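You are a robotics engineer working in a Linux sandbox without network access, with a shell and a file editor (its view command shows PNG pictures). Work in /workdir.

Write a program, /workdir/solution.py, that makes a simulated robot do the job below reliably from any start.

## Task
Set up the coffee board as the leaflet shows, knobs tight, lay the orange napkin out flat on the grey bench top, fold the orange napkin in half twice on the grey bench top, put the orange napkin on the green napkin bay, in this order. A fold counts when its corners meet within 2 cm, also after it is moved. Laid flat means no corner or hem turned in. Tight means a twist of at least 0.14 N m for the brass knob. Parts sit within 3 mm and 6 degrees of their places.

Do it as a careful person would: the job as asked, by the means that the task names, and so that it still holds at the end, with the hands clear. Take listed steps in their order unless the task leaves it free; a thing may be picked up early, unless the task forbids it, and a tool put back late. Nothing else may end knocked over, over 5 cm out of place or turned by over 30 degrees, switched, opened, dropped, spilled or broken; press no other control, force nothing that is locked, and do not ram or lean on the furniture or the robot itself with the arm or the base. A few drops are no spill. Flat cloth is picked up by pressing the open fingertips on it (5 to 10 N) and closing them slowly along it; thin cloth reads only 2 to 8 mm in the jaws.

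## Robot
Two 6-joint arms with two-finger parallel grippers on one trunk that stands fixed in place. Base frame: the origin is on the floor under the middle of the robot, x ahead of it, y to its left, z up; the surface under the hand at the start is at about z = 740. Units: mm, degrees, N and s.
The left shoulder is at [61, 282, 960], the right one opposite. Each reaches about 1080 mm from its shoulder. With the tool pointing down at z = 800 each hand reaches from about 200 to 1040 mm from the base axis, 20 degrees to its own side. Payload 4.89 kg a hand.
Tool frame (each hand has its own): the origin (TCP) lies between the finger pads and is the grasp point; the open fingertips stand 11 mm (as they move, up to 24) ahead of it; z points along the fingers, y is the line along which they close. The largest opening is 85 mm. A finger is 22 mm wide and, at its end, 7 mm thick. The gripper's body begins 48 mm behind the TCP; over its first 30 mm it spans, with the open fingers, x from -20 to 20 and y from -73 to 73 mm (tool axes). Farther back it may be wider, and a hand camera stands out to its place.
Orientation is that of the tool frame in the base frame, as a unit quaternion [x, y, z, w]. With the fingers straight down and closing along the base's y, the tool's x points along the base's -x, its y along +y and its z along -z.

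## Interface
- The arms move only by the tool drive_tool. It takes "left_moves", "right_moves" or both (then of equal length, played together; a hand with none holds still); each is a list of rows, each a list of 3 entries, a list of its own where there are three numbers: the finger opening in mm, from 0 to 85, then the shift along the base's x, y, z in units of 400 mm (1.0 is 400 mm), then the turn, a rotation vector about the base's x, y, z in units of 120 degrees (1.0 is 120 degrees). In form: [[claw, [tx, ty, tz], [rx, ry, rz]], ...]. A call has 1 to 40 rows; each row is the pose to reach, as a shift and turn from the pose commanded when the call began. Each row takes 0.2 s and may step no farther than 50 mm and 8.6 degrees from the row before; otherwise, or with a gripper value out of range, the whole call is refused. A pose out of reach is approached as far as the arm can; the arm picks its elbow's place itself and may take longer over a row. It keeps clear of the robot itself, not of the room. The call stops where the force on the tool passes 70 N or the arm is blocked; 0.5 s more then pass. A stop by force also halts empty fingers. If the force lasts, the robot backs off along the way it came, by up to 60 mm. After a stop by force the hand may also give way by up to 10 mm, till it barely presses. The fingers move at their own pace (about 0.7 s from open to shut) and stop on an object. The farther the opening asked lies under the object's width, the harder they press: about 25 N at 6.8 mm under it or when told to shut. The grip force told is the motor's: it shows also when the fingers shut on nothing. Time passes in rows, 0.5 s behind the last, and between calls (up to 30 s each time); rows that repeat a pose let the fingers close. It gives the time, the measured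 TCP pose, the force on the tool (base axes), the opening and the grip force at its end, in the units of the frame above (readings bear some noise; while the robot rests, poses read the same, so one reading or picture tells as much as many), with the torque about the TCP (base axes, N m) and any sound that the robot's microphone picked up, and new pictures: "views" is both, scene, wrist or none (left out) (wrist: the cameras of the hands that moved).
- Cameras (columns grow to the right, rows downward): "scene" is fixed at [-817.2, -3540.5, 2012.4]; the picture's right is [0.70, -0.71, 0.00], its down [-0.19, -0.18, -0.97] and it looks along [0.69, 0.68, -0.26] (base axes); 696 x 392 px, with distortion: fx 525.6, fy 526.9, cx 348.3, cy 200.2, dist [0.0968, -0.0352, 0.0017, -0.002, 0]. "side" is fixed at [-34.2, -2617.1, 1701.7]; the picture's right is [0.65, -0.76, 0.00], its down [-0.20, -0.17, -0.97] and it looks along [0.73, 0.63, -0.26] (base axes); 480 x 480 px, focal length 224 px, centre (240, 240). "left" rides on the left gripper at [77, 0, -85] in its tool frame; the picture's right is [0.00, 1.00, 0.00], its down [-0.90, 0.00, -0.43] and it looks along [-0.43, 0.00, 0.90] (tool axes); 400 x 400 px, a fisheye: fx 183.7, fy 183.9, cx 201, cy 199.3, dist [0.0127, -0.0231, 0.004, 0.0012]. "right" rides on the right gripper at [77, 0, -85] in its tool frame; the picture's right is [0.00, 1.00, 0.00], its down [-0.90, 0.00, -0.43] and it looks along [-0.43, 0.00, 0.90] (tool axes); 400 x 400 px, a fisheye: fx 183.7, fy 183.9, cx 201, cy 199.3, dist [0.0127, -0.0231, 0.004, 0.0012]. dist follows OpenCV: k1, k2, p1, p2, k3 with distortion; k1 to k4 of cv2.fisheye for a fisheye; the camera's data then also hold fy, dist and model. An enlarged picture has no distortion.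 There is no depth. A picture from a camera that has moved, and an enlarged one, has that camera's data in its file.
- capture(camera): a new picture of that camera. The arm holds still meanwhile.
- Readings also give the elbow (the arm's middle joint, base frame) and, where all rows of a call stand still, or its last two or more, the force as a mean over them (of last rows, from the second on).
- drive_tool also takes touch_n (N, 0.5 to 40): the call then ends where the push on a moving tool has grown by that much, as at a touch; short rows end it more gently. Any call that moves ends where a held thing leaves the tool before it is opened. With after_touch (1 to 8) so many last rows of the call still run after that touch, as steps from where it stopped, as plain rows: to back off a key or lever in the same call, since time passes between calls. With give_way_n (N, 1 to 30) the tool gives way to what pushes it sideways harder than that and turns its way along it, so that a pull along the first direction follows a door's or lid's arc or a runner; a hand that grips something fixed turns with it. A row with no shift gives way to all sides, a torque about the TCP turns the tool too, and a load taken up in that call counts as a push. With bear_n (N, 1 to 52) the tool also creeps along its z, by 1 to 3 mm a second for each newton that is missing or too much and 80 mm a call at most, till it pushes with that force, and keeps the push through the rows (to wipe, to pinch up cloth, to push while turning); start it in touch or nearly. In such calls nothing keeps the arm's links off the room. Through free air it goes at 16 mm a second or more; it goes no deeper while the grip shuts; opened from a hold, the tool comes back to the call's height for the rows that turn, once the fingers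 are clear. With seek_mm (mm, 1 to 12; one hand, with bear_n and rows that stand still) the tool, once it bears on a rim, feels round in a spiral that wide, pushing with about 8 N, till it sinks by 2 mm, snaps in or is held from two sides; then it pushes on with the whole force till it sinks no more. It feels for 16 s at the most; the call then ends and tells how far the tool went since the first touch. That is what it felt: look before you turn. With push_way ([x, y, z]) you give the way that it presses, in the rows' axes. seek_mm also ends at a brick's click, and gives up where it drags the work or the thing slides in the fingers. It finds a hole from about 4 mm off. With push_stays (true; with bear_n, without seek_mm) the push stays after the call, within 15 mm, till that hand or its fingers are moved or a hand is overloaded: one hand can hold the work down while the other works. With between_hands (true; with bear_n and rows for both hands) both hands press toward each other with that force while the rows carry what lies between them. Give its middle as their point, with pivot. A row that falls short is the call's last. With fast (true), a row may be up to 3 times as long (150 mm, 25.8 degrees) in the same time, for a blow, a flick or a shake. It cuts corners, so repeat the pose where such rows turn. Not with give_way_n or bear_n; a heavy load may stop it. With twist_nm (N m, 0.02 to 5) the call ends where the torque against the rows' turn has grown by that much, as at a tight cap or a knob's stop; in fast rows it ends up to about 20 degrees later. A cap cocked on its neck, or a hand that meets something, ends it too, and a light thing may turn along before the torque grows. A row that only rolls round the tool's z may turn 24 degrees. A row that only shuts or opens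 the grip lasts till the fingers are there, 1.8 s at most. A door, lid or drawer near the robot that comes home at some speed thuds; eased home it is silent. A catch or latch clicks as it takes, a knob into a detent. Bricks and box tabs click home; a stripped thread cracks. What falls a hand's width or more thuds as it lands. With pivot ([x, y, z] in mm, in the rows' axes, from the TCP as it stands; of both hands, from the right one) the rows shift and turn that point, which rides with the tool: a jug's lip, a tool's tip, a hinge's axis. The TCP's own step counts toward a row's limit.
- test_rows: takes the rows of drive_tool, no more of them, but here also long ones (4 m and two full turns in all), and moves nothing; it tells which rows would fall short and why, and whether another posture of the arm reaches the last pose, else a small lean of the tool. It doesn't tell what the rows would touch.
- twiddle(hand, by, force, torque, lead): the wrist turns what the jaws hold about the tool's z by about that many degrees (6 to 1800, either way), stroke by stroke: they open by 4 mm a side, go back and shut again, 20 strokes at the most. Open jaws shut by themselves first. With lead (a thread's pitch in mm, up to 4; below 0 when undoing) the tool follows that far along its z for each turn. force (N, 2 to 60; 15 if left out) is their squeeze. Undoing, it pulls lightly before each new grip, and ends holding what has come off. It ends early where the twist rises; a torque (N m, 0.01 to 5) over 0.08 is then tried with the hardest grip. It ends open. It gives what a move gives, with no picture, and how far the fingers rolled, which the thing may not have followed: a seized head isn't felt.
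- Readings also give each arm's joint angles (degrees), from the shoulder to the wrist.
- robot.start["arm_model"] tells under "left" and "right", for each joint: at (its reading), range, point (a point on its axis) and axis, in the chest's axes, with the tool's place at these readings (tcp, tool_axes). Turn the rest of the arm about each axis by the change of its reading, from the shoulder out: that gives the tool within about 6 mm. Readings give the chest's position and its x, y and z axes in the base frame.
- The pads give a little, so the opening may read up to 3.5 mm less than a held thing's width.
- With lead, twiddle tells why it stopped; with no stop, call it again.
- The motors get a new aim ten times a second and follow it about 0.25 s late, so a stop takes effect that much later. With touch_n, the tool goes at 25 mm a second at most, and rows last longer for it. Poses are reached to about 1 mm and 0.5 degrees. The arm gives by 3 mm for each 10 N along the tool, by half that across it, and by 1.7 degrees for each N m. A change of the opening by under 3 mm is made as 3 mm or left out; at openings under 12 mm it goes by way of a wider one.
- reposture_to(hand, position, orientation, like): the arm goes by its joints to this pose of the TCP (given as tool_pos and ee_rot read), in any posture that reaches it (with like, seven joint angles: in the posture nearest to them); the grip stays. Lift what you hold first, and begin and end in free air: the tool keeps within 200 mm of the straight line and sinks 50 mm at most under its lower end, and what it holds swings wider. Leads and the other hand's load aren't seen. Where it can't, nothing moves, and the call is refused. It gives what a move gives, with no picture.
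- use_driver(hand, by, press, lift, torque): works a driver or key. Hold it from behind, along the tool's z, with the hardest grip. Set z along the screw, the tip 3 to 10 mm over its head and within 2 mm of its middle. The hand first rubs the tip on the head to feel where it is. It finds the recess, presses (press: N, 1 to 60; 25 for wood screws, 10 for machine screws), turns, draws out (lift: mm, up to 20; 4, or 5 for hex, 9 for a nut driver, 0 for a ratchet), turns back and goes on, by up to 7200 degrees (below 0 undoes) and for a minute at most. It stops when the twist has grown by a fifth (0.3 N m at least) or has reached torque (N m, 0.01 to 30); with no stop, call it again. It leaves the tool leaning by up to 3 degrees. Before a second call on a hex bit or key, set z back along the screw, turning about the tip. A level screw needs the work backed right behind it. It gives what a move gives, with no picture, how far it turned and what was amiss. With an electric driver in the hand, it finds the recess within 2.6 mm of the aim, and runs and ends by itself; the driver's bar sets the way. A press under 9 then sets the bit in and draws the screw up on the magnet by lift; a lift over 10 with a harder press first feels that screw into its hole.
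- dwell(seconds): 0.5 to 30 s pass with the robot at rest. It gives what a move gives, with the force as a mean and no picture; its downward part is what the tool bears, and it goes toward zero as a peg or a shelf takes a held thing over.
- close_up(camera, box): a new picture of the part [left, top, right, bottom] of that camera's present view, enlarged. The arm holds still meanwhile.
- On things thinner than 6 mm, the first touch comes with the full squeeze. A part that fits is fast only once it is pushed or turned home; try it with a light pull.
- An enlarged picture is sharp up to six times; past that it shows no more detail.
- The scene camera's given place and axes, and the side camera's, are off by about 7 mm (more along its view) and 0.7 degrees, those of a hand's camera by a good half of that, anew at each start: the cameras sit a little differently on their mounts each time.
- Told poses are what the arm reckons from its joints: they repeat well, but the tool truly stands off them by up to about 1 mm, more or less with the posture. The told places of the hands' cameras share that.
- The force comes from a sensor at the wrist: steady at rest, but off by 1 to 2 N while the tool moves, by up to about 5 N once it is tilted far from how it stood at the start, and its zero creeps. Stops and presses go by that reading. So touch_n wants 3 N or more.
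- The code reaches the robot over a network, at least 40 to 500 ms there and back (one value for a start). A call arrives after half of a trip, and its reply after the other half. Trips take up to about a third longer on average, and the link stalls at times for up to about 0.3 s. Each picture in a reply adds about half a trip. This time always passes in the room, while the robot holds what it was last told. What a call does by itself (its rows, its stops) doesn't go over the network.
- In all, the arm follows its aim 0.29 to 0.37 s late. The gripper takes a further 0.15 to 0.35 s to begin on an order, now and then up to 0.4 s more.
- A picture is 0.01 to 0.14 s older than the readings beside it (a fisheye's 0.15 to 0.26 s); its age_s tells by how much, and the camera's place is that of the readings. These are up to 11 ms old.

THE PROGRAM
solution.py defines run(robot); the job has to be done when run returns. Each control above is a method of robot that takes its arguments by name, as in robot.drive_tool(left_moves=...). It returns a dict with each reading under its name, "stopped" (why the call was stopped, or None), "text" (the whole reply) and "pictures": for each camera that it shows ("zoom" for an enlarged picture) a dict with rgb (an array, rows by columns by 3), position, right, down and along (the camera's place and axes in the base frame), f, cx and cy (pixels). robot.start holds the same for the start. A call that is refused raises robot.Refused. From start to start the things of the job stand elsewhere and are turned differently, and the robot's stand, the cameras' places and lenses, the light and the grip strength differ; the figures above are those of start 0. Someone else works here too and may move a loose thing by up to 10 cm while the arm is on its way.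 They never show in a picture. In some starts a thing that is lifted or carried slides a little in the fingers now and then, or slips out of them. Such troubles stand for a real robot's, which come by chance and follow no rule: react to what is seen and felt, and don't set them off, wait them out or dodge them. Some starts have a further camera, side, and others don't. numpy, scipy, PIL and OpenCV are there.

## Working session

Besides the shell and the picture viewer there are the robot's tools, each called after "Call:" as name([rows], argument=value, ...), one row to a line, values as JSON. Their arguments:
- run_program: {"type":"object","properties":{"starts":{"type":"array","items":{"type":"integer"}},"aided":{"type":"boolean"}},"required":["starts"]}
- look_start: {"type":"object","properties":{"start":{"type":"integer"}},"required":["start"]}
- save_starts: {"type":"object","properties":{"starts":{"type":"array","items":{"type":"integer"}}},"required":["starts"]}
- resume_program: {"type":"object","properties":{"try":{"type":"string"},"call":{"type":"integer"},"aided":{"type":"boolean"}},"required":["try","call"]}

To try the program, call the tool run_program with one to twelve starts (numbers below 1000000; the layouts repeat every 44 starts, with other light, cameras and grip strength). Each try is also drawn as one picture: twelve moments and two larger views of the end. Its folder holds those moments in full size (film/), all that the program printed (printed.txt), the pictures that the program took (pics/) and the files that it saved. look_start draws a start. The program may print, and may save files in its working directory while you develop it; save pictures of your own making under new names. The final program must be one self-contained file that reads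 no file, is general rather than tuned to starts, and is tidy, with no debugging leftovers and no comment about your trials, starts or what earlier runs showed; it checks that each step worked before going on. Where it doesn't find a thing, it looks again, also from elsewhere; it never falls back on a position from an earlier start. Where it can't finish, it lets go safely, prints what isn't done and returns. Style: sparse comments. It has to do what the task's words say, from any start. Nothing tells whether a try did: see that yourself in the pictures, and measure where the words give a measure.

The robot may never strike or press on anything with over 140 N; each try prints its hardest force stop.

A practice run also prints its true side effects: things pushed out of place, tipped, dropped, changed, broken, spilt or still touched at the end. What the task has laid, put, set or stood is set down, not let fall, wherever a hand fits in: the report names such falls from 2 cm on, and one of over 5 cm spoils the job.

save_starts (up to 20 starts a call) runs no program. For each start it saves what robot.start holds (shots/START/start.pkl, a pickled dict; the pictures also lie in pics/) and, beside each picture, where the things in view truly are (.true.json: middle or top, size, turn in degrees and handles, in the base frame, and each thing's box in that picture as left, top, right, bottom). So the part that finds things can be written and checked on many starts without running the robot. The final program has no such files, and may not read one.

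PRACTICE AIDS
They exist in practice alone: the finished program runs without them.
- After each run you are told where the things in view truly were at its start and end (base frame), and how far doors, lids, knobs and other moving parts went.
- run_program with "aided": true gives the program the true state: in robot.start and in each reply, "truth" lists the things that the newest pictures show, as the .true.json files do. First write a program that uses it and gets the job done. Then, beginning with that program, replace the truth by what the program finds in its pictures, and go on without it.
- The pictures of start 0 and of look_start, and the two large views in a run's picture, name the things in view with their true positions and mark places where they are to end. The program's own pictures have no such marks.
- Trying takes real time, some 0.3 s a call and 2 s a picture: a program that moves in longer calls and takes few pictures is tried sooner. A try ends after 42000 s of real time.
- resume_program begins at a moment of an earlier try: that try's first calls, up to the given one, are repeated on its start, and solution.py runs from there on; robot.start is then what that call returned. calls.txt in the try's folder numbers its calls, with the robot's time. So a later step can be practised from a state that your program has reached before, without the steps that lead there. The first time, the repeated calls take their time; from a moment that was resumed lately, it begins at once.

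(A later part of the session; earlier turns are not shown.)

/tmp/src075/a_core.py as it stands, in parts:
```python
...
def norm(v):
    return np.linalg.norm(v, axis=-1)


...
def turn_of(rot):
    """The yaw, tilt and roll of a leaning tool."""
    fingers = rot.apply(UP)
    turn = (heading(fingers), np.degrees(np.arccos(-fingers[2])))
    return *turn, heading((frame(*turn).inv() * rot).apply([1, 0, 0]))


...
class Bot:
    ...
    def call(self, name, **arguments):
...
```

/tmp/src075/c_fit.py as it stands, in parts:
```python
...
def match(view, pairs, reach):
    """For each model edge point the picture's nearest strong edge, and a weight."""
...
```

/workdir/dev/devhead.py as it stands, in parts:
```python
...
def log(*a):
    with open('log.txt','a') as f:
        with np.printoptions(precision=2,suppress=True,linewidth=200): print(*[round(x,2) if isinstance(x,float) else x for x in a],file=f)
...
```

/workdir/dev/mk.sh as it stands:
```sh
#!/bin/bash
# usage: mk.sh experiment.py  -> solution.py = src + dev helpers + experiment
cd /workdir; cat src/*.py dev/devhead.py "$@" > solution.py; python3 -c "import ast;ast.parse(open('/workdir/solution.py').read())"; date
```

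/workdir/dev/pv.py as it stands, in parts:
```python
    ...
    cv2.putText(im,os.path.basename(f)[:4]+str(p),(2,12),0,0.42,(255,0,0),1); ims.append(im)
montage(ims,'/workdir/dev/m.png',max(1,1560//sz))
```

```bash
cd /workdir; cat src/d_things.py
```

```text
# ---------------------------------------------------------------- the things

class Kind:
    """A kind of thing: its edges, coloured spots, solids (x, y, half x, half y, rounding, top) and grip."""

    def __init__(self, name, edges, spots, solids, period=0, grip=None):
        self.name, self.edges, self.period = name, edges, period
        self.upright, self.fallen, self.leans, self.mark = self, self, (0,), None
        self.spots = {tone: np.array(points, float) for tone, points in spots.items()}
        self.solids = np.array(solids, float)
        (self.width, self.depth, self.sides), self.aside = grip or (None, None, None), np.zeros(3)
        self.height = self.solids[:, 5].max()
        self.radius = (norm(np.abs(self.solids[:, :2]) + self.solids[:, 2:4]) + self.solids[:, 4]).max()
        self.points = np.concatenate([edge(400 * (way(a) + UP))[::3, 0] for edge in edges for a in (40, 160, 280)])
        half = self.solids[0, 2:4]
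        self.discs = (dots(np.linspace(-1, 1, 3) * (half[0] - half[1]), (0,), 0), half[1] * 2 ** 0.5) if half.any() \
            else ([(0, 0, 0)], self.radius)
        corners = way(np.arange(22.5, 360, 45))[:, :2]
        self.shell = np.array([at(solid[:2] + np.sign(c) * solid[2:4] + 1.08 * solid[4] * c, z)
                               for solid in self.solids for c in corners for z in (0, solid[5])])

    def middle(self, place):
        return place.world(self.height / 2 * UP)

    def hull(self, place, margin=0.0):
        """The modelled edges in the world, spread sideways by a margin."""
        return (place.world(self.points)[:, None] + ring(np.zeros(3), margin, 4 if margin else 1)).reshape(-1, 3)


def pot(name, outer, height, foot, spots, depth):
    edges = [rim(outer, height), rim(outer - 3, height), flank(foot, 2, outer, height - 2), rim(foot, 0, wall=1)]
    return Kind(name, edges, spots, [(0, 0, 0, 0, outer, height)], grip=(2 * outer, depth, None))


def page(s, t):
    """A point of the leaning leaflet, from its lower right corner."""
    return np.array([s, t * np.sin(np.radians(30)), 0.8 + t * np.cos(np.radians(30))])


SOCKETS = [(35, 48), (150, 48)]
WELLS = {"mug": (92.5, 48, 30), "sugar pot": (32, -58, 24), "milk pot": (96, -58, 22), "glass": (158, -58, 19)}
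BAY = np.array([-98.0, 0.0, 8.0])

BOARD = Kind("board",
             [*oblong((195, 100), 16), bar((-9, -88, 16), (-9, 88, 16)),
              *[rim(r, 16, (x, y)) for x, y, r in WELLS.values()],
              *[edge for socket in SOCKETS for edge in oblong((10.4, 10.4), 27, socket)]],
             {"green": dots((-165, -98, -30), (-65, 65), 8), "wood": dots((5, 65, 125, 185), (-90, -10, 90), 16)},
             [(93, 0, 102, 100, 0, 16), (-191, 0, 4, 100, 0, 16), (-98, 95, 90, 5, 0, 16), (-98, -95, 90, 5, 0, 16),
              (-98, 0, 90, 90, 0, 8), *[(x, y, 10.4, 10.4, 0, 27) for x, y in SOCKETS]], 360)
LEAFLET = Kind("leaflet",
               [*[bar(page(-151.7, t), page(-17.2, t)) for t in (0, 10.7, 80)],
                *[bar(page(s, 12), page(s, 78)) for s in (0, -17.2, -88.4, -151.7)]],
               {"green": [page(s, t) for s in (-140, -100) for t in (23, 68)] + [page(-268, 54)],
                "pale": [page(s, t) for s in (-7, -162, -310) for t in (25, 75)]},
               [(-210, 110 + t / 2, 210, 110 - t / 2, 0, (t + 8) * 1.74) for t in range(0, 150, 6)], 360)
HOLDER = Kind("post holder", oblong((50, 25), 24, foot=0),
              {"wood": dots((-43, 0, 43), (-18, 18), 24), "plain": dots((-66, 66), (0,), 24) + [(0, 38, 24), (0, -38, 0)]},
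              [(0, 0, 50, 25, 0, 24)], 180, (50, 6, (0,)))
STUD = [flank(2.9, 121, 2.9, 128), rim(2, 130)]
POST = Kind("post", [*oblong((7, 7), 110, foot=0), flank(2.9, 113, 2.9, 127), rim(2, 130)],
            {"dark": [(0, 0, z) for z in (30, 45, 60, 75, 90, 105)], "brass": [(0, 0, z) for z in (114, 120, 126)]},
            [(0, 0, 7, 7, 0, 110), (0, 0, 0, 0, 3, 130)], 90, (14, 78, (0, 90)))
BRIDGE = Kind("bridge", [*oblong((70, 34), 10), rim(23.2, 10), rim(3.8, 10, (57.5, 0)), rim(3.8, 10, (-57.5, 0))],
              {"brown": dots((-62, -35, 35, 62), (-24, 24), 10), "plain": dots((-8, 8), (0,), 5)},
              [(0, 0, 70, 34, 0, 10)], 180, (68, 1.5, (0,)))
KNOB = Kind("knob", [rim(10.6, 15.5), rim(10.8, 0, wall=1), flank(10.8, 1, 10.8, 13)],
            {"brass": ring(12 * UP, 5, 6), "plain": ring(8 * UP, 20, 6)}, [(0, 0, 0, 0, 11, 17)], 0, (21.5, 3, None))
HANDLE = [np.array(p, float) for p in ((0, -31, 51), (0, -42, 50), (0, -45.7, 44), (0, -45.7, 23))]
MUG = Kind("mug", [rim(29, 60), rim(26, 60), flank(29, 2, 29, 58), rim(29, 0, wall=1),
                   tube(*HANDLE[:2], 2.8), tube(*HANDLE[2:], 2.8)],
           {"red": np.r_[ring(60 * UP, 27.5, 8), dots((0,), (-34, -37, -40, -43, -45), 50)], "plain": ring(60 * UP, 12, 4)},
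           [(0, 0, 0, 0, 29, 60), (0, -38, 0, 9, 3, 52)], 360, (58, 38, (35, 45, 60, 90, 120, 135, 145)))
DRIPPER = Kind("dripper", [rim(37, 62), rim(34, 62), flank(24.5, 34, 35.4, 60), rim(29, 11.5, wall=1)],
               {"pale": np.r_[ring(62 * UP, 35.5, 8), ring(62 * UP, 20, 4)]}, [(0, 0, 0, 0, 37, 62)], 0, (73.5, 48, None))
FILTER = Kind("filter", [rim(38, 44.8), rim(27.4, 44.8), rim(38, 42, wall=1)],
              {"black": ring(45 * UP, 33, 8), "brass": ring(45 * UP, 17, 6)}, [(0, 0, 0, 0, 38, 45)], 0, (76, 36, None))
LID = Kind("lid", [rim(23.9, 10.2), rim(23.9, 6.6, wall=1), flank(7, 12, 7, 22)],
           {"brown": np.r_[ring(10 * UP, 17, 8), [(0, 0, 15)]], "plain": ring(8 * UP, 34, 6)},
           [(0, 0, 0, 0, 24, 11), (0, 0, 0, 0, 7, 24)], 0, (14, 13, None))
SUGAR = pot("sugar pot", 23, 40, 23, {"dim": ring(40 * UP, 12, 6), "plain": ring(40 * UP, 21.5, 8)}, 14)
MILK = pot("milk pot", 21, 55, 21, {"black": ring(55 * UP, 14, 8), "plain": ring(55 * UP, 19.5, 8)}, 28)
GLASS = pot("glass", 21, 62, 18, {"blue": np.r_[ring(62 * UP, 19.5, 8), ring(45 * UP, 9, 4)]}, 36)
COUNTS = {BOARD: 1, LEAFLET: 1, HOLDER: 1, BRIDGE: 1, FILTER: 1, MUG: 1, GLASS: 1, DRIPPER: 1, LID: 1, MILK: 1, SUGAR: 1,
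          KNOB: 2, POST: 2}


def falls(kind, leans, tone, profile, mark):
    """Gives the kind its leans at rest and its look from any side; mark is the circle that tells its ends apart."""
    radii, heights = np.array(profile, float).T
    spots = [ring(z * UP, 0.8 * np.interp(z, heights, radii), 6) for z in kind.height * np.array([0.1, 0.45, 0.8])]
    kind.fallen = Kind(kind.name, [lathe(profile, mark)], {tone: np.concatenate(spots)},
                       [(0, 0, 0, 0, kind.radius, kind.height)], grip=(kind.width, kind.depth + 3, None))
    kind.fallen.upright, kind.leans, kind.mark = kind, leans, mark


falls(KNOB, (0, 86, 180), "gleam", [(10.8, 0.1), (10.8, 15.9)], (3.3, 0))
falls(MUG, (0, 90), "red", [(28.8, 0.2), (28.8, 59.9)], (26.3, 60))
falls(SUGAR, (0, 90), "grey", [(23, 0.5), (23, 39.9)], (19.8, 40))
falls(MILK, (0, 90), "grey", [(21, 0.7), (21, 54.8)], (17.8, 55))
falls(GLASS, (0, 87), "blue", [(17.8, 0.5), (21, 61.8)], (18, 62))
falls(FILTER, (0, 56, 38), "brass", [(10, 0), (28.5, 42), (38, 42), (38, 44.8)], (27.4, 44.8))
falls(DRIPPER, (0, 81, 60, 22), "grey", [(22, 0), (22, 11.5), (29, 11.5), (29, 16), (19, 16), (37, 62)], (34, 62))
POST.fallen = Kind("post", POST.edges, {"dark": [(0, y, z) for y in (-3, 3) for z in range(10, 110, 18)],
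                                        "light": [(0, y, z) for y in (-14, 14) for z in (15, 55, 95)]}, POST.solids, 90)
POST.fallen.upright, POST.leans = POST, (0, 90, 78)
BRIDGE.fallen = Kind("bridge", BRIDGE.edges, {"dark": BRIDGE.spots["brown"]}, BRIDGE.solids, 180, (68, 1.5, (0,)))
BRIDGE.fallen.upright, BRIDGE.leans = BRIDGE, (0, 20, 40, 58)
# Where its long sides cannot be got at, the bridge is held between its big hole and one end.
BRIDGE_END = Kind("bridge", BRIDGE.edges, BRIDGE.fallen.spots, BRIDGE.solids, 360, (49.6, 1.5, (90,)))
BRIDGE_END.upright, BRIDGE_END.aside = BRIDGE, np.array([45.2, 0, 0])


def resting(kind, lean):
    """The leaning thing's place with its middle over the origin."""
    tipped = Place(np.zeros(3), Rot.from_euler("x" if kind.upright is BRIDGE else "y", lean, degrees=True))
    return Place(-at(kind.middle(tipped), tipped.world(kind.points)[:, 2].min() * (lean > 0)), tipped.rot)


class Chart:
    """One picture laid out on the bench's level, for sweeping a model over it."""

    def __init__(self, view, grid, seen=None):
        self.view, self.grid = view, grid
        points = grid.points(BENCH)
        self.seen = (view.shows(points) if seen is None else seen).astype(np.float32)
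        self.tones = view.tones(points)
        slopes = [ndimage.gaussian_filter(self.tones * [1, 0.8, 0.8], (0.8, 0.8, 0), order=order)
                  for order in ((1, 0, 0), (0, 1, 0))]
        across = [np.minimum(norm(slopes[0] * c + slopes[1] * s) / 0.1, 1.5) for c, s, _ in way(np.arange(4) * 45.0)]
        self.layers = {k: cv2.dilate(np.clip(across[k] - across[k - 2], 0, 1).astype(np.float32), np.ones((3, 3)))
                       * self.seen for k in range(4)}

    def layer(self, key):
        if key not in self.layers:
            self.layers[key] = likeness(self.tones, key).astype(np.float32) * self.seen
        return self.layers[key]

    def sweep(self, keys, offsets, region):
        """The mean of the layers at the offsets, for a thing standing at each cell of the region."""
        eye, total, count = self.view.eye, 0, 0
        for key, offset in zip(keys, offsets):
            scale = (eye[2] - BENCH) / (eye[2] - offset[2])
            row, column = self.grid.cells(eye[:2] + (region.low + offset[:2] - eye[:2]) * scale)
            step = scale * region.pitch / self.grid.pitch
            matrix = np.array([[step, 0, column], [0, step, row]])
            value, seen = [cv2.warpAffine(image, matrix, region.shape[::-1], flags=cv2.WARP_INVERSE_MAP)
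                           for image in (self.layer(key), self.seen)]
            total, count = total + value, count + seen
        return total / np.maximum(count, 0.7 * len(offsets) + 1e-6)

    def search(self, kind, region, z=BENCH, yaws=None, most=4, lean=0):
        """The likeliest places of a thing of this kind, best first."""
        if yaws is None:
            yaws = np.arange(0, 360, min(15.0, 800 / kind.height)) if lean % 180 else np.arange(0, kind.period or 1, 15.0)
        rest = resting(kind, lean)
        narrow = max(region.shape) * region.pitch < 100
        eye = self.view.eye - region.place(np.array(region.shape) / 2, 0) if narrow else np.array([0, 0.01, 1e4])
        scores = []
        for yaw in yaws:
            place = Place(z * UP, yaw) * rest
            pairs = place.world(np.concatenate([edge(place.local(eye)) for edge in kind.edges]))
            pairs = pairs[::len(pairs) // 50 + 1]
            flat = (pairs - eye) / (eye[2] - pairs[..., 2:])
            turns = np.round(heading((flat[:, 1] - flat[:, 0]).T) / 45 + 2).astype(int) % 4
            score = 0.1 + self.sweep(turns, pairs[:, 0], region)
            for tone, points in kind.spots.items():
                score = score * (0.1 + 0.9 * self.sweep([tone] * len(points), place.world(points), region))
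            scores.append(cv2.GaussianBlur(score, (3, 3), 0))
        best = np.max(scores, 0)
        peaks = np.argwhere(best >= ndimage.maximum_filter(best, int(24 / region.pitch) | 1))
        peaks = sorted(map(tuple, peaks), key=lambda cell: -best[cell])[:most]
        return [(best[cell], Place(region.place(cell, z), yaws[np.argmax([s[cell] for s in scores])]) * rest) for cell in peaks]


def colouring(kind, place, view):
    """How well the worst of the thing's colours shows."""
    shares = []
    for tone, points in kind.spots.items():
        points = place.world(points)
        seen = view.shows(points)
        shares.append((likeness(view.tones(points), tone) * seen).sum() / max(seen.sum(), 0.5 * len(seen)))
    return min(shares)
```

```bash
cd /workdir; for s in 141 145 146; do echo == $s; grep -n -e "^route" -e "trouble" -e "found" -e "TROUBLE" -e "make room" -e relocated runs/077_start$s/log.txt | cut -c1-200; done
```

```text
== 141
23:route post left [81.3  -0.15] [-2.61  0.  ]  [805.69 344.41 748.  ] 0
35:route post left [-8.65 14.84] [-2.82 15.  ]  [800.39 227.88 748.  ] 0
47:route mug left [-49.51   0.  ] [-57.82   0.  ]  [803.22 285.31 748.  ] 0
60:route bridge left [-49.99   0.  ] [87.34  0.  ]  [804.61 286.55 858.  ] 0
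71:route knob right [75. 30.] [-32.66  30.  ] relay [ 660. -220.  740.] 0
77:route knob left [-2.41  0.  ] [-2.66  0.  ]  [807.28 343.99 874.4 ] 0
92:route knob right [0. 0.] [-2.66  0.  ] relay [ 660. -240.  740.] 0
98:route knob left [-2.29  0.  ] [-2.66  0.  ]  [801.94 229.11 874.4 ] 0
113:route dripper left [0. 0.] [-2.66  0.  ]  [804.61 286.55 856.5 ] 0
117: trouble a move was stopped: stopped in row 3 (left hand): the held thing left the tool; the commanded pose is now the measured one 65.5 [569.2 241.7 831.3] [{'name': 'coffee dripper', 'centre': [
118:route dripper left [0. 0.] [-2.66  0.  ]  [804.61 286.55 856.5 ] 0
130:route filter left [-30.   0.] [12.34  0.  ]  [804.61 286.55 876.  ] 0
141:route sugar pot left [15.  0.] [-47.66   0.  ]  [701.54 351.91 748.  ] 0
152:route milk pot left [-45.   0.] [42.34  0.  ]  [698.56 287.98 748.  ] 0
163:route glass left [-60.   0.] [57.34  0.  ]  [695.68 226.04 748.  ] 0
174:route lid left [0. 0.] [-77.66   0.  ]  [701.54 351.91 781.7 ] 0
== 145
35:route post left [-77.13   0.09] [-0.81  0.  ]  [770.94 185.18 748.  ] 0
51:route post right [12.66  0.02] [-0.63  0.  ]  [769.2   71.72 748.  ] 0
64:route mug left [31.14  0.  ] [-55.63   0.  ]  [769.83 129.21 748.  ] 0
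70: found mug [621.75 587.63 770.  ] 0 0 [([621.0, 577.0, 770.0], 0)]
71:route mug left [29.94  0.  ] [-55.63   0.  ]  [769.83 129.21 748.  ] 0
76: trouble a move was stopped: stopped in row 10 (left hand): the held thing left the tool; the commanded pose is now the measured one 49.6 [707.  324.7 953.8] [{'name': 'enamel mug', 'centre': [631.
86: found mug [638.93 486.32 769.07] 89 97 [([631.0, 485.0, 763.0], 90)]
87:route mug left [-83.    37.18] [ -0.63 -52.  ] relay [650.5 520.  740. ] 0
93:route mug left [-47.61   0.  ] [54.37  0.  ]  [769.83 129.21 748.  ] 0
97:route mug left [2.08 0.  ] [-55.63   0.  ]  [769.83 129.21 748.  ] 0
110:route bridge left [-20.03  30.  ] [89.37 30.  ] relay [730.5 560.  740. ] 0
116:route bridge left [89.64  0.  ] [89.37  0.  ]  [769.83 129.21 858.  ] 0
127:route knob right [30. 15.] [14.37 15.  ] relay [570.5   0.  740. ] 0
133:route knob left [14.31  0.  ] [14.37  0.  ]  [770.47 186.71 874.4 ] 0
148:route knob right [0. 0.] [-45.63   0.  ]  [769.2   71.72 874.4 ] 0
163:route dripper left [60.  0.] [-0.7  0. ]  [771.04 128.03 856.5 ] 0
175:route filter left [0. 0.] [-15.7   0. ]  [771.04 128.03 876.  ] 0
186:route sugar pot left [0. 0.] [-45.7   0. ]  [665.79 189.82 748.  ] 0
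197:route milk pot left [0. 0.] [44.54  0.  ]  [664.5  127.04 748.  ] 0
201: trouble a move was stopped: stopped in row 7 (left hand): the held thing left the tool; the commanded pose is now the measured one 33.6 [658.6 121.3 865.6] [{'name': 'milk pot', 'centre': [520.0,
205:route milk pot left [44.54  0.  ] [44.54  0.  ]  [664.5  127.04 748.  ] 0
218: found milk pot [519.28  74.24 761.17] 90 166 [([520.0, 74.0, 761.0], 90)]
219:route milk pot right [-14.43  51.59] [-15.46 -38.  ] relay [550.  20. 740.] 0
223:route milk pot right [165.38 -51.76] [59.54 38.  ] relay [550.  20. 740.] 0
227:route milk pot right [-14.51  52.16] [-15.46 -38.  ] relay [550.  20. 740.] 0
231:route milk pot right [165.58 -52.11] [59.54 38.  ] relay [550.  20. 740.] 0
243: found milk pot [518.83  70.57 760.48] 89 165 [([520.0, 70.0, 761.0], 90)]
244:route milk pot right [164.74 -51.23] [59.54 38.  ] relay [550.  20. 740.] 0
248:route milk pot right [-0.23 52.02] [-15.46 -38.  ] relay [550.  20. 740.] 0
252:route milk pot right [-30.13  51.74] [-15.46 -38.  ] relay [550.  20. 740.] 0
256:route milk pot right [179.73 -51.77] [59.54 38.  ] relay [550.  20. 740.] 0
260:route milk pot right [149.24 -52.24] [59.54 38.  ] relay [550.  20. 740.] 0
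264:route milk pot left [-15.71   0.24] [90.  0.] relay [550.   47.5 761. ] 90
270:route milk pot left [-90.16 -38.09] [59.54 52.  ] relay [550.  20. 740.] 0
276:route milk pot left [-12.53   0.  ] [44.54  0.  ]  [664.5  127.04 748.  ] 0
287:route glass left [0. 0.] [59.54  0.  ]  [664.01  65.04 748.  ] 0
290:route glass left [0. 0.] [59.54  0.  ]  [664.01  65.04 748.  ] 0
301:route lid left [0. 0.] [-75.46   0.  ]  [665.02 191.04 781.7 ] 0
== 146
29:route post left [-70.81  29.84] [ 1.68 30.  ]  [760.61 291.52 748.  ] 0
41:route post right [19.14 14.78] [ 1.68 15.  ]  [763.99 176.57 748.  ] 0
54:route mug left [-14.41   0.  ] [-53.32   0.  ]  [762.3  234.05 748.  ] 0
67:route bridge left [-78.14   0.  ] [-88.32   0.  ]  [762.3  234.05 858.  ] 0
78:route knob left [0. 0.] [-58.32   0.  ]  [760.61 291.52 874.4 ] 0
93:route knob right [-75.   0.] [1.68 0.  ] relay [ 731. -180.  740.] 0
97: trouble a move was stopped: stopped in row 13 (right hand): the held thing left the tool; the commanded pose is now the measured one 13.6 [ 729.7 -180.4  807.9] [{'name': 'brass knob', 'centre': [
102: found knob [ 745.5  -183.74  748.11] 3 -6 [([760.0, 293.0, 876.0], 0), ([745.0, -183.0, 748.0], 0)]
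103:route knob left [-4.72  0.  ] [-43.32   0.  ]  [763.99 176.57 874.4 ] 0
107: trouble a move was stopped: stopped in row 9 (left hand): the held thing left the tool; the commanded pose is now the measured one 13.3 [753.3  70.  933.4] [{'name': 'brass knob', 'centre': [760.
141: found knob [658.24  70.82 747.85] 177 -172 [([760.0, 293.0, 876.0], 0), ([658.0, 71.0, 748.0], 180)]
142:route knob right [82.8  46.32] [-90. -47.] relay [751.   -28.48 750.77] 86
148:route knob right [ 89.76 -34.18] [76.68 52.  ] relay [751. -80. 740.] 0
222:TROUBLE Lost('the knob is not to be found on the bench') 
```

```bash
cd /workdir; ls runs/076_start146/pics/*.png | tail -32 | xargs -n1 basename | tr '\n' ' '; cat dev/mont.py; cat dev/t38.py; cat dev/t36.py | head -30
```

```text
056_right.png 057_zoom.png 058_zoom.png 059_zoom.png 061_zoom.png 062_zoom.png 064_right.png 069_zoom.png 077_zoom.png 078_zoom.png 081_zoom.png 084_zoom.png 085_zoom.png 088_zoom.png 091_zoom.png 092_zoom.png 095_zoom.png 098_zoom.png 099_zoom.png 103_zoom.png 106_zoom.png 107_left.png 110_zoom.png 113_zoom.png 114_left.png 117_zoom.png 119_zoom.png 120_left.png 124_zoom.png 126_zoom.png 127_left.png 131_zoom.png import pickle, numpy as np, cv2
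for k in range(0,12,4):
    rows=[]
    for cam in ['right','left']:
        rows.append(np.hstack([pickle.load(open(f'shots/{n}/start.pkl','rb'))['pictures'][cam]['rgb'] for n in range(k,k+4)]))
    cv2.imwrite(f'dev/m{k}.png',np.vstack(rows)[:,:,::-1])
exec(open('dev/lib.py').read())
from PIL import Image
def scene_from(d):
    st=eval([l for l in open(d+'/log.txt') if l.startswith('STATE')][0][6:]); K={k.name:k for k in COUNTS}
    sc=Scene(None); sc.things=[Thing(K[n],Place(p,y)) for n,p,y in st['things']]; sc.fronts=st['fronts']; return sc,st
def iou(sh): return np.all(sh.masks,0).sum()/np.any(sh.masks,0).sum()
if __name__=='__main__':
  for s in (113,119,120,126,129,132):
    d=f'runs/074_start{s}'; sc,st=scene_from(d); V=views(d,'sheet_look'); r=[]
    for a,b in zip(V[::2],V[1::2]):
        c=(a.hand.pos+b.hand.pos)/2
        r.append(iou(Sheet(sc,[a,b],c)))
    print(s,np.sort(r)[:6])
  sc,st=scene_from('runs/074_start119')
  def load(f,k):
    d=json.load(open(f[:-4]+'.json')); d['rgb']=np.array(Image.open(f).convert('RGB'))
    h=FH('left'); h.width=85; h.rot=frame(0); h.pos=np.array(d['position'])-h.rot.apply([77,0,-85]); h.mount,h.white=map(np.array,st['hands'][k]); return View(d,h)
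  for n in (643,646,649,652,664,667,670):
    a,b=load(f'runs/066_start119/pics/{n}_zoom.png',0),load(f'runs/066_start119/pics/{n+1}_zoom.png',1)
    try: sh=Sheet(sc,[a,b],(a.hand.pos+b.hand.pos)/2); print(n,sh.share,iou(sh),sh.cut)
    except Trouble as e: print(n,e)
exec(open('/workdir/dev/lib.py').read())
import ast
class R: pass
def scene_of(n):
    for f in sorted(glob.glob('runs/*/log.txt'))[::-1]:
        if int(f.split('start')[1].split('/')[0])%44!=n%44: continue
        L=[l for l in open(f) if l.startswith('STATE')]
        if L: break
    else: return None
    st=ast.literal_eval(L[0][6:])
    r=R(); r.start=pickle.load(open(f'shots/{n%44}/start.pkl','rb')); b=Bot(r); sc=Scene(b); K={k.name:k for k in COUNTS}
    sc.things=[Thing(K[k],Place(p,y)) for k,p,y in st['things'] if k in('board','leaflet','post','mug')]; sc.fronts=st['fronts']; return sc
if __name__=='__main__':
  END=Kind('bridge',BRIDGE.edges,{},[(-45.2,0,70,34,0,10)],360,(49.6,1.5,(90,)))
  for n in range(44):
    sc=scene_of(n)
    if sc is None: continue
    B=sc.one(BOARD).place; gap=B.local(sc.one(LEAFLET).place.world([-340,0,0]))[1]-100; res=''
    for v,z,lean in ((115,11,-18),(-45,16,0),(-20,16,0)):
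        for du in (-50,-30,-15,0,15,30,50):
            P=B*Place((92.5+du,v,z),Rot.from_euler('x',lean,degrees=True))
            t=Thing(BRIDGE.fallen if lean else BRIDGE,P); a=any(grips(sc,h,t,t.place,(0,15,-15,30,-30,45,-45)) for h in sc.bot.hands); b=False
            for e in (0,180):
                t=Thing(END,P*Place((0,0,0),e)*Place((45.2,0,0))); b|=any(grips(sc,h,t,t.place,(0,8,-8,15,-15,22,-22,30,-30,42,-42)) for h in sc.bot.hands)
            res+='-neB'[a+2*b]
        res+=' '
    print(n,round(gap),res,end=' | ')
```

```bash
cd /workdir; cat > dev/pp.py <<'E'
import sys,glob,cv2,numpy as np
d=sys.argv[1]; a,b=int(sys.argv[2]),int(sys.argv[3]); n=int(sys.argv[4]) if len(sys.argv)>4 else 5; S=int(sys.argv[5]) if len(sys.argv)>5 else 280
F=[f for f in sorted(glob.glob(d+'/pics/*.png'),key=lambda f:int(f.split('/')[-1].split('_')[0])) if a<=int(f.split('/')[-1].split('_')[0])<=b]
I=[]
for f in F:
    im=cv2.imread(f); k=S/max(im.shape[:2]); im=cv2.resize(im,None,fx=k,fy=k,interpolation=cv2.INTER_AREA); o=np.zeros((S,S,3),np.uint8); o[:im.shape[0],:im.shape[1]]=im[:S,:S]
    cv2.putText(o,f.split('/')[-1][:-4],(2,14),0,.5,(0,255,255),1); I.append(o)
while len(I)%n: I.append(I[0]*0)
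cv2.imwrite('dev/m.png',np.vstack([np.hstack(I[k:k+n]) for k in range(0,len(I),n)]))
E
python3 dev/pp.py runs/076_start146 69 131 6 240
```

```text
(no output)
```

View /workdir/dev/m.png

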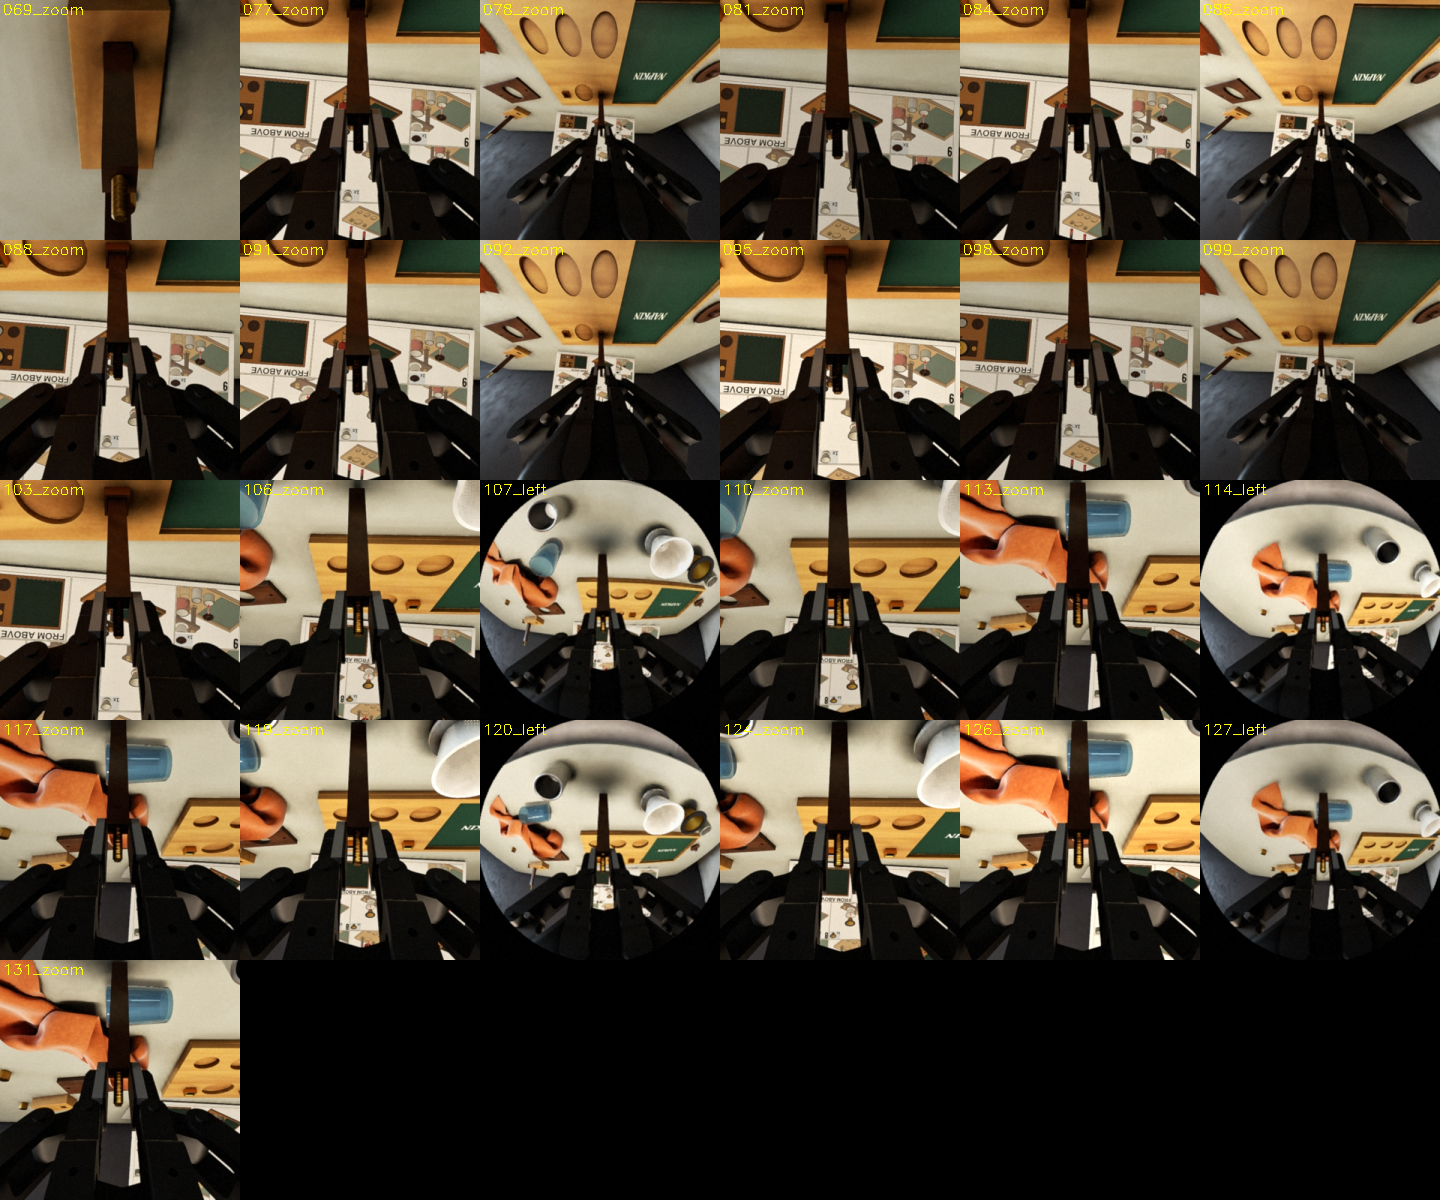

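```bash
cd /workdir; cat > dev/peek.py <<'E'
def run(robot):
    b=Bot(robot)
    for h in b.hands:
        r=b.call('capture',camera=h.name)
        log(h.name,h.pos,turn_of(h.rot),h.width,h.force)
        t=b.now['truth']; t=t['things'] if isinstance(t,dict) else t
        for x in t:
            if 'centre' in x and (norm(np.array(x['centre'])-h.pos)<130 or x.get('tilt',0)>5 or x['name']=='leaflet'): log('  ',{k:v for k,v in x.items() if k not in('box',)})
E
dev/mk.sh dev/naph.py dev/peek.py; cut -c1-60 runs/076_start145/calls.txt | sed -n 100,258p | awk '{printf "%s:%s:%s ",$1,$2,substr($4,1,2)}'; ls runs/076_start145/pics/*.png | tail -75 | xargs -n1 basename | tr '\n' ' '
```

```text
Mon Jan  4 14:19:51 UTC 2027
100:151.0:dr 101:153.5:dr 102:154.8:dr 103:156.0:dr 104:157.1:dr 105:158.3:dr 106:160.6:dr 107:161.9:dr 108:163.1:dr 109:164.2:dr 110:165.4:dr 111:167.7:dr 112:169.0:dr 113:170.2:dr 114:177.2:dr 115:178.4:dr 116:179.7:dr 117:180.9:dr 118:182.2:dr 119:183.4:dr 120:184.7:dr 121:185.8:dr 122:187.0:dr 123:188.5:dr 124:191.9:dr 125:192.0:cl 126:192.1:cl 127:196.4:dr 128:200.0:dr 129:200.1:cl 130:202.2:dr 131:205.5:dr 132:207.3:dr 133:208.6:dr 134:210.8:dr 135:212.4:dr 136:215.3:dr 137:215.4:cl 138:219.1:dr 139:219.2:cl 140:224.8:dr 141:224.9:cl 142:229.4:dr 143:234.0:dr 144:234.1:cl 145:238.7:dr 146:242.3:dr 147:242.4:cl 148:246.1:dr 149:250.7:dr 150:250.7:ca 151:251.2:cl 152:251.3:cl 153:251.5:cl 154:251.6:cl 155:251.8:cl 156:252.0:ca 157:252.1:cl 158:257.6:cl 159:263.2:dr 160:263.3:cl 161:268.3:dr 162:270.1:dr 163:270.1:cl 164:278.7:dr 165:279.6:dr 166:279.7:cl 167:281.5:dr 168:282.6:dr 169:283.8:dr 170:284.9:dr 171:287.3:dr 172:287.4:cl 173:291.8:dr 174:295.1:dr 175:296.6:dr 176:298.0:dr 177:303.6:dr 178:305.7:dr 179:305.8:cl 180:306.0:cl 181:307.4:dr 182:309.6:dr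 183:311.8:dr 184:313.1:dr 185:314.3:dr 186:315.4:dr 187:316.6:dr 188:318.6:dr 189:320.0:dr 190:321.1:dr 191:322.3:dr 192:323.4:dr 193:325.6:dr 194:327.0:dr 195:328.1:dr 196:329.3:dr 197:330.4:dr 198:332.6:dr 199:334.0:dr 200:335.1:dr 201:336.2:dr 202:337.4:dr 203:339.6:dr 204:341.0:dr 205:342.1:dr 206:343.3:dr 207:344.4:dr 208:346.5:dr 209:347.9:dr 210:349.0:dr 211:351.1:dr 212:352.5:dr 213:354.6:dr 214:356.0:dr 215:357.1:dr 216:358.3:dr 217:359.4:dr 218:361.5:dr 219:362.9:dr 220:364.0:dr 221:365.1:dr 222:366.3:dr 223:368.4:dr 224:369.8:dr 225:370.9:dr 226:372.1:dr 227:373.2:dr 228:375.4:dr 229:378.1:dr 230:378.1:cl 231:378.4:ca 232:379.8:dr 233:381.9:dr 234:381.9:cl 235:384.3:dr 236:384.4:cl 237:384.6:ca 238:386.0:dr 239:388.1:dr 240:388.2:cl 241:391.1:dr 242:391.1:cl 243:391.3:ca 244:392.7:dr 245:394.9:dr 246:394.9:cl 247:397.3:dr 248:397.4:cl 249:397.6:ca 250:399.0:dr 251:401.1:dr 252:401.1:cl 253:402.5:dr 254:404.0:dr 255:408.8:dr 256:409.9:dr 257:411.1:dr 258:415.7:dr 005_left.png 006_zoom.png 007_zoom.png 009_zoom.png 012_zoom.png 014_zoom.png 018_zoom.png 021_zoom.png 024_zoom.png 027_left.png 028_zoom.png 029_zoom.png 030_zoom.png 031_zoom.png 032_zoom.png 033_zoom.png 034_zoom.png 035_zoom.png 036_zoom.png 039_left.png 040_zoom.png 041_zoom.png 045_zoom.png 047_zoom.png 050_zoom.png 054_zoom.png 057_zoom.png 059_right.png 060_zoom.png 061_zoom.png 062_zoom.png 063_zoom.png 064_zoom.png 065_zoom.png 066_zoom.png 069_right.png 070_zoom.png 074_zoom.png 082_zoom.png 083_zoom.png 150_zoom.png 151_zoom.png 155_zoom.png 164_zoom.png 166_zoom.png 169_zoom.png 172_zoom.png 176_zoom.png 179_left.png 180_zoom.png 181_zoom.png 183_zoom.png 184_zoom.png 185_zoom.png 186_left.png 187_zoom.png 188_zoom.png 190_zoom.png 194_zoom.png 197_zoom.png 204_zoom.png 212_zoom.png 213_zoom.png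 267_zoom.png 268_left.png 271_zoom.png 273_zoom.png 274_left.png 277_zoom.png 280_zoom.png 281_left.png 284_zoom.png 286_zoom.png 287_left.png 290_zoom.png 
```

Call:
resume_program(try="076_start146", call=61, aided=true)

```text
start 146: the program ran to its end; ended at 116 s after 2 calls; force stops 0; side effects: cof post0 is still touched; picture: runs/078_start146/film.png
truly, at the start (base frame, mm): coffee board middle [711.0, 326.0, 753.0], turned -88.0 degrees; stand bridge middle [773.0, -14.0, 745.0], turned -78.0 degrees; coffee dripper middle [510.0, 279.0, 771.0], turned -92.0 degrees; stand post middle [871.0, -95.0, 811.0], turned -71.0 degrees; stand post middle [890.0, -148.0, 811.0], turned -71.0 degrees; mesh filter middle [525.0, 381.0, 762.0], turned -90.0 degrees; enamel mug middle [459.0, 515.0, 770.0], turned -49.0 degrees; sugar pot middle [548.0, 466.0, 760.0], turned -83.0 degrees; milk pot middle [464.0, 108.0, 767.0], turned -75.0 degrees; small water glass middle [535.0, 92.0, 771.0], turned -33.0 degrees; sugar pot lid middle [694.0, 578.0, 752.0], turned -44.0 degrees; brass knob middle [732.0, -182.0, 748.0], turned -176.0 degrees; brass knob middle [918.0, -213.0, 748.0], turned -46.0 degrees; orange napkin middle [599.0, -18.0, 761.0], its own corners [[682.0, 62.0, 747.0], [681.0, 25.0, 741.0], [481.0, -59.0, 744.0], [604.0, -19.0, 785.0]], 25% lying open; grey bench top top [780.0, 150.0, 740.0], turned -90.0 degrees; green napkin bay top [708.0, 424.0, 748.0], turned -88.0 degrees
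truly, at the end (base frame, mm): coffee board middle [711.0, 326.0, 753.0], turned -88.0 degrees; stand bridge middle [773.0, -14.0, 745.0], turned -78.0 degrees; coffee dripper middle [510.0, 279.0, 771.0], turned -92.0 degrees; stand post middle [761.0, 292.0, 838.0], turned 2.0 degrees; stand post middle [890.0, -148.0, 811.0], turned -71.0 degrees; mesh filter middle [525.0, 381.0, 762.0], turned -90.0 degrees; enamel mug middle [459.0, 515.0, 770.0], turned -49.0 degrees; sugar pot middle [548.0, 466.0, 760.0], turned -83.0 degrees; milk pot middle [464.0, 108.0, 767.0], turned -75.0 degrees; small water glass middle [535.0, 92.0, 771.0], turned -33.0 degrees; sugar pot lid middle [694.0, 578.0, 752.0], turned -44.0 degrees; brass knob middle [732.0, -182.0, 748.0], turned -176.0 degrees; brass knob middle [918.0, -213.0, 748.0], turned -46.0 degrees; orange napkin middle [599.0, -18.0, 761.0], its own corners [[682.0, 62.0, 747.0], [681.0, 25.0, 741.0], [481.0, -59.0, 744.0], [604.0, -19.0, 785.0]], 25% lying open; grey bench top top [780.0, 150.0, 740.0], turned -90.0 degrees; green napkin bay top [708.0, 424.0, 748.0], turned -88.0 degrees
```

```bash
cd /workdir; cut -c1-420 runs/078_start146/log.txt; cat src/c_fit.py | sed -n 95,179p; grep -h "^ held" runs/07[4-7]*/log.txt runs/06[2-4]*/log.txt | python3 -c "
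import sys,re,collections
D=collections.defaultdict(list)
for l in sys.stdin:
    m=re.match(r' held (.*?) [\d.]+ change \[(.*?)\] \[(.*?)\] ([\d.]+) \[err \[(.*?)\]',l)
    if m:
        c=[float(x) for x in m[2].split()]; e=[float(x) for x in m[5].split(',')]
        if c[2]-e[2]<-2.5 or abs(e[2])>2.5: D[m[1]].append((round(c[2]-e[2]),round(e[2])))
for k,v in D.items(): print(k,sorted(set(v)))
"
```

```text
left [754.9 291.7 900.7] (np.float64(2.1692057989465803), np.float64(30.128792946223317), np.float64(0.03420643146616835)) 13.9 [-0.1 -0.4  0.2]
   {'name': 'stand post', 'centre': [761.0, 292.0, 838.0], 'size': [14.0, 14.0, 130.0], 'yaw': 2.0, 'tilt': 4, 'foot_top_z': [772.0, 903.0]}
right [ 430.3 -469.8 1010.3] (np.float64(-116.6223469374925), np.float64(0.25623396045215885), np.float64(-116.50775541666349)) 85.3 [-0.2 -0.3 -0.1]
        pairs = np.concatenate(circles + [wall(eye) for wall in walls])
        sight = pairs[:, :1] + unit(eye - pairs[:, :1]) * np.arange(1.5, 80, 1.5)[:, None]
        return pairs[(norm(sight[..., :2]) > np.interp(sight[..., 2], heights, radii, 0, 0) - 0.2).all(1)]
    return seen


def outline(model, place, view):
    eye = place.local(view.eye)
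    pairs = np.concatenate([edge(eye) for edge in model])
    return pairs if len(pairs) else np.array([[eye, eye + UP]]) * 2


def edge_profiles(view, pairs, reach):
    """Edge strength across each projected model edge, from reach (mm) before it to reach after it."""
    pixels = view.project(pairs)
    along = unit(pixels[:, 1] - pixels[:, 0])
    across, pixels = along[:, ::-1] * [1, -1], pixels[:, 0]
    scale = view.focal[0] / np.median(norm(pairs[:, 0] - view.eye))
    half = int(np.ceil(max(reach * scale, 1.5))) + 4
    steps = np.arange(-half, half + 1.0)
    line = pixels[:, None] + steps[:, None] * across[:, None]
    colours = np.mean([view.sample(line + k * along[:, None]) for k in (-2, -1, 0, 1, 2)], 0)
    slope = norm(ndimage.gaussian_filter1d(colours, 1.0, axis=1, order=1))
    strength = slope / (norm(colours).mean(1, keepdims=True) + 60)
    return pixels, across, steps[3:-3], strength[:, 3:-3], scale


def match(view, pairs, reach):
    """For each model edge point the picture's nearest strong edge, and a weight."""
    pixels, across, steps, strength, scale = edge_profiles(view, pairs, reach)
    before, here, after = strength[:, :-2], strength[:, 1:-1], strength[:, 2:]
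    merit = np.sqrt(here) * (here >= before) * (here > after) * np.exp(-0.8 * (steps[1:-1] / steps[-1]) ** 2)
    pick = np.arange(len(pairs)), merit.argmax(1)
    offset = steps[1:-1][pick[1]] + ((after - before) / np.maximum(2 * (2 * here - before - after), 1e-9))[pick]
    weight = np.clip(here[pick] / 0.02 - 0.3, 0, 1) * (merit[pick] > 0) * view.shows(pairs[:, 0])
    offset = np.where(weight > 0, offset, 0)
    return pixels + offset[:, None] * across, across, weight, np.abs(offset) < max(1.0, 0.4 * scale)


def support(model, place, view):
    """The share of the model's edges that the picture bears out."""
    pairs = place.world(outline(model, place, view))
    _, _, weight, near = match(view, pairs, 0.6)
    seen = view.shows(pairs[:, 0])
    return float((weight * near).sum() / max(seen.sum(), 0.5 * len(seen)))


def fit(model, place, views, slack, reaches=(3, 1.5, 0.8, 0.5), axes=None, mount=False):
    """Pulls the model onto the edges in the views; slack is the doubt in x, y, z and the turns about them."""
    axes = axes or Place(place.pos)
    hand = views[0].hand
    slack = np.r_[slack, [3, 3, 3, 0.5, 0.5, 0.5] if mount else np.zeros(6)]
    free, change = np.flatnonzero(slack), np.zeros(12)

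    def moved(change):
        for view in views if mount else ():
            view.mounted(change[6:])
        return axes * Place(change[:3], Rot.from_rotvec(change[3:6], degrees=True)) * axes.inverse() * place

    def misses(change):
        trial = moved(change)
        return np.concatenate([((view.project(trial.world(pairs[:, 0])) - found[0]) * found[1]).sum(1)
                               for view, pairs, found in zip(views, edges, matches)])

    change[6:] = hand.mount
    for reach in reaches:
        trial = moved(change)
        edges = [outline(model, trial, view) for view in views]
        matches = [match(view, trial.world(pairs), reach) for view, pairs in zip(views, edges)]
        sure = np.concatenate([found[2] for found in matches])
        width = np.concatenate([np.full(len(pairs), max(0.5, 0.3 * reach * view.focal[0] / norm(trial.pos - view.eye)))
                                for view, pairs in zip(views, edges)])
        start = misses(change)
        slopes = np.column_stack([(misses(change + 0.01 * np.eye(12)[k]) - start) / 0.01 for k in free])
        step = np.zeros(len(free))
        for _ in range(6):
            weight = sure / (1 + ((start + slopes @ step) / width) ** 2) / (4 * width ** 2)
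            step = -np.linalg.solve(slopes.T @ (slopes * weight[:, None]) + np.diag(slack[free] ** -2.0),
                                    slopes.T @ (weight * start) + change[free] / slack[free] ** 2)
        change[free] += step
    if mount:
        hand.mount = change[6:]
    return moved(change)


post [(-20, 0), (-13, 0), (-11, -1), (-10, -2), (-5, 0), (-3, 0), (-1, 3), (0, -7), (0, 3), (0, 9)]
knob [(-20, 16), (-17, 15), (-15, 0), (-14, 11), (-6, 1), (-5, 2), (-1, -4), (0, -6), (0, -3), (2, -14)]
lid [(-6, 0), (-4, 3), (-4, 4), (-3, -1), (-3, 0), (-3, 2), (-3, 3), (-3, 4), (-2, 3), (-1, -3)]
sugar pot [(-4, -1), (-3, 0)]
bridge [(-5, -1), (-4, -1), (-3, 0)]
milk pot [(-24, 25)]
dripper [(-4, 2)]
filter [(0, -3)]
```

```bash
cd /workdir; python3 dev/pp.py runs/076_start145 74 273 7 205
```

```text
(no output)
```

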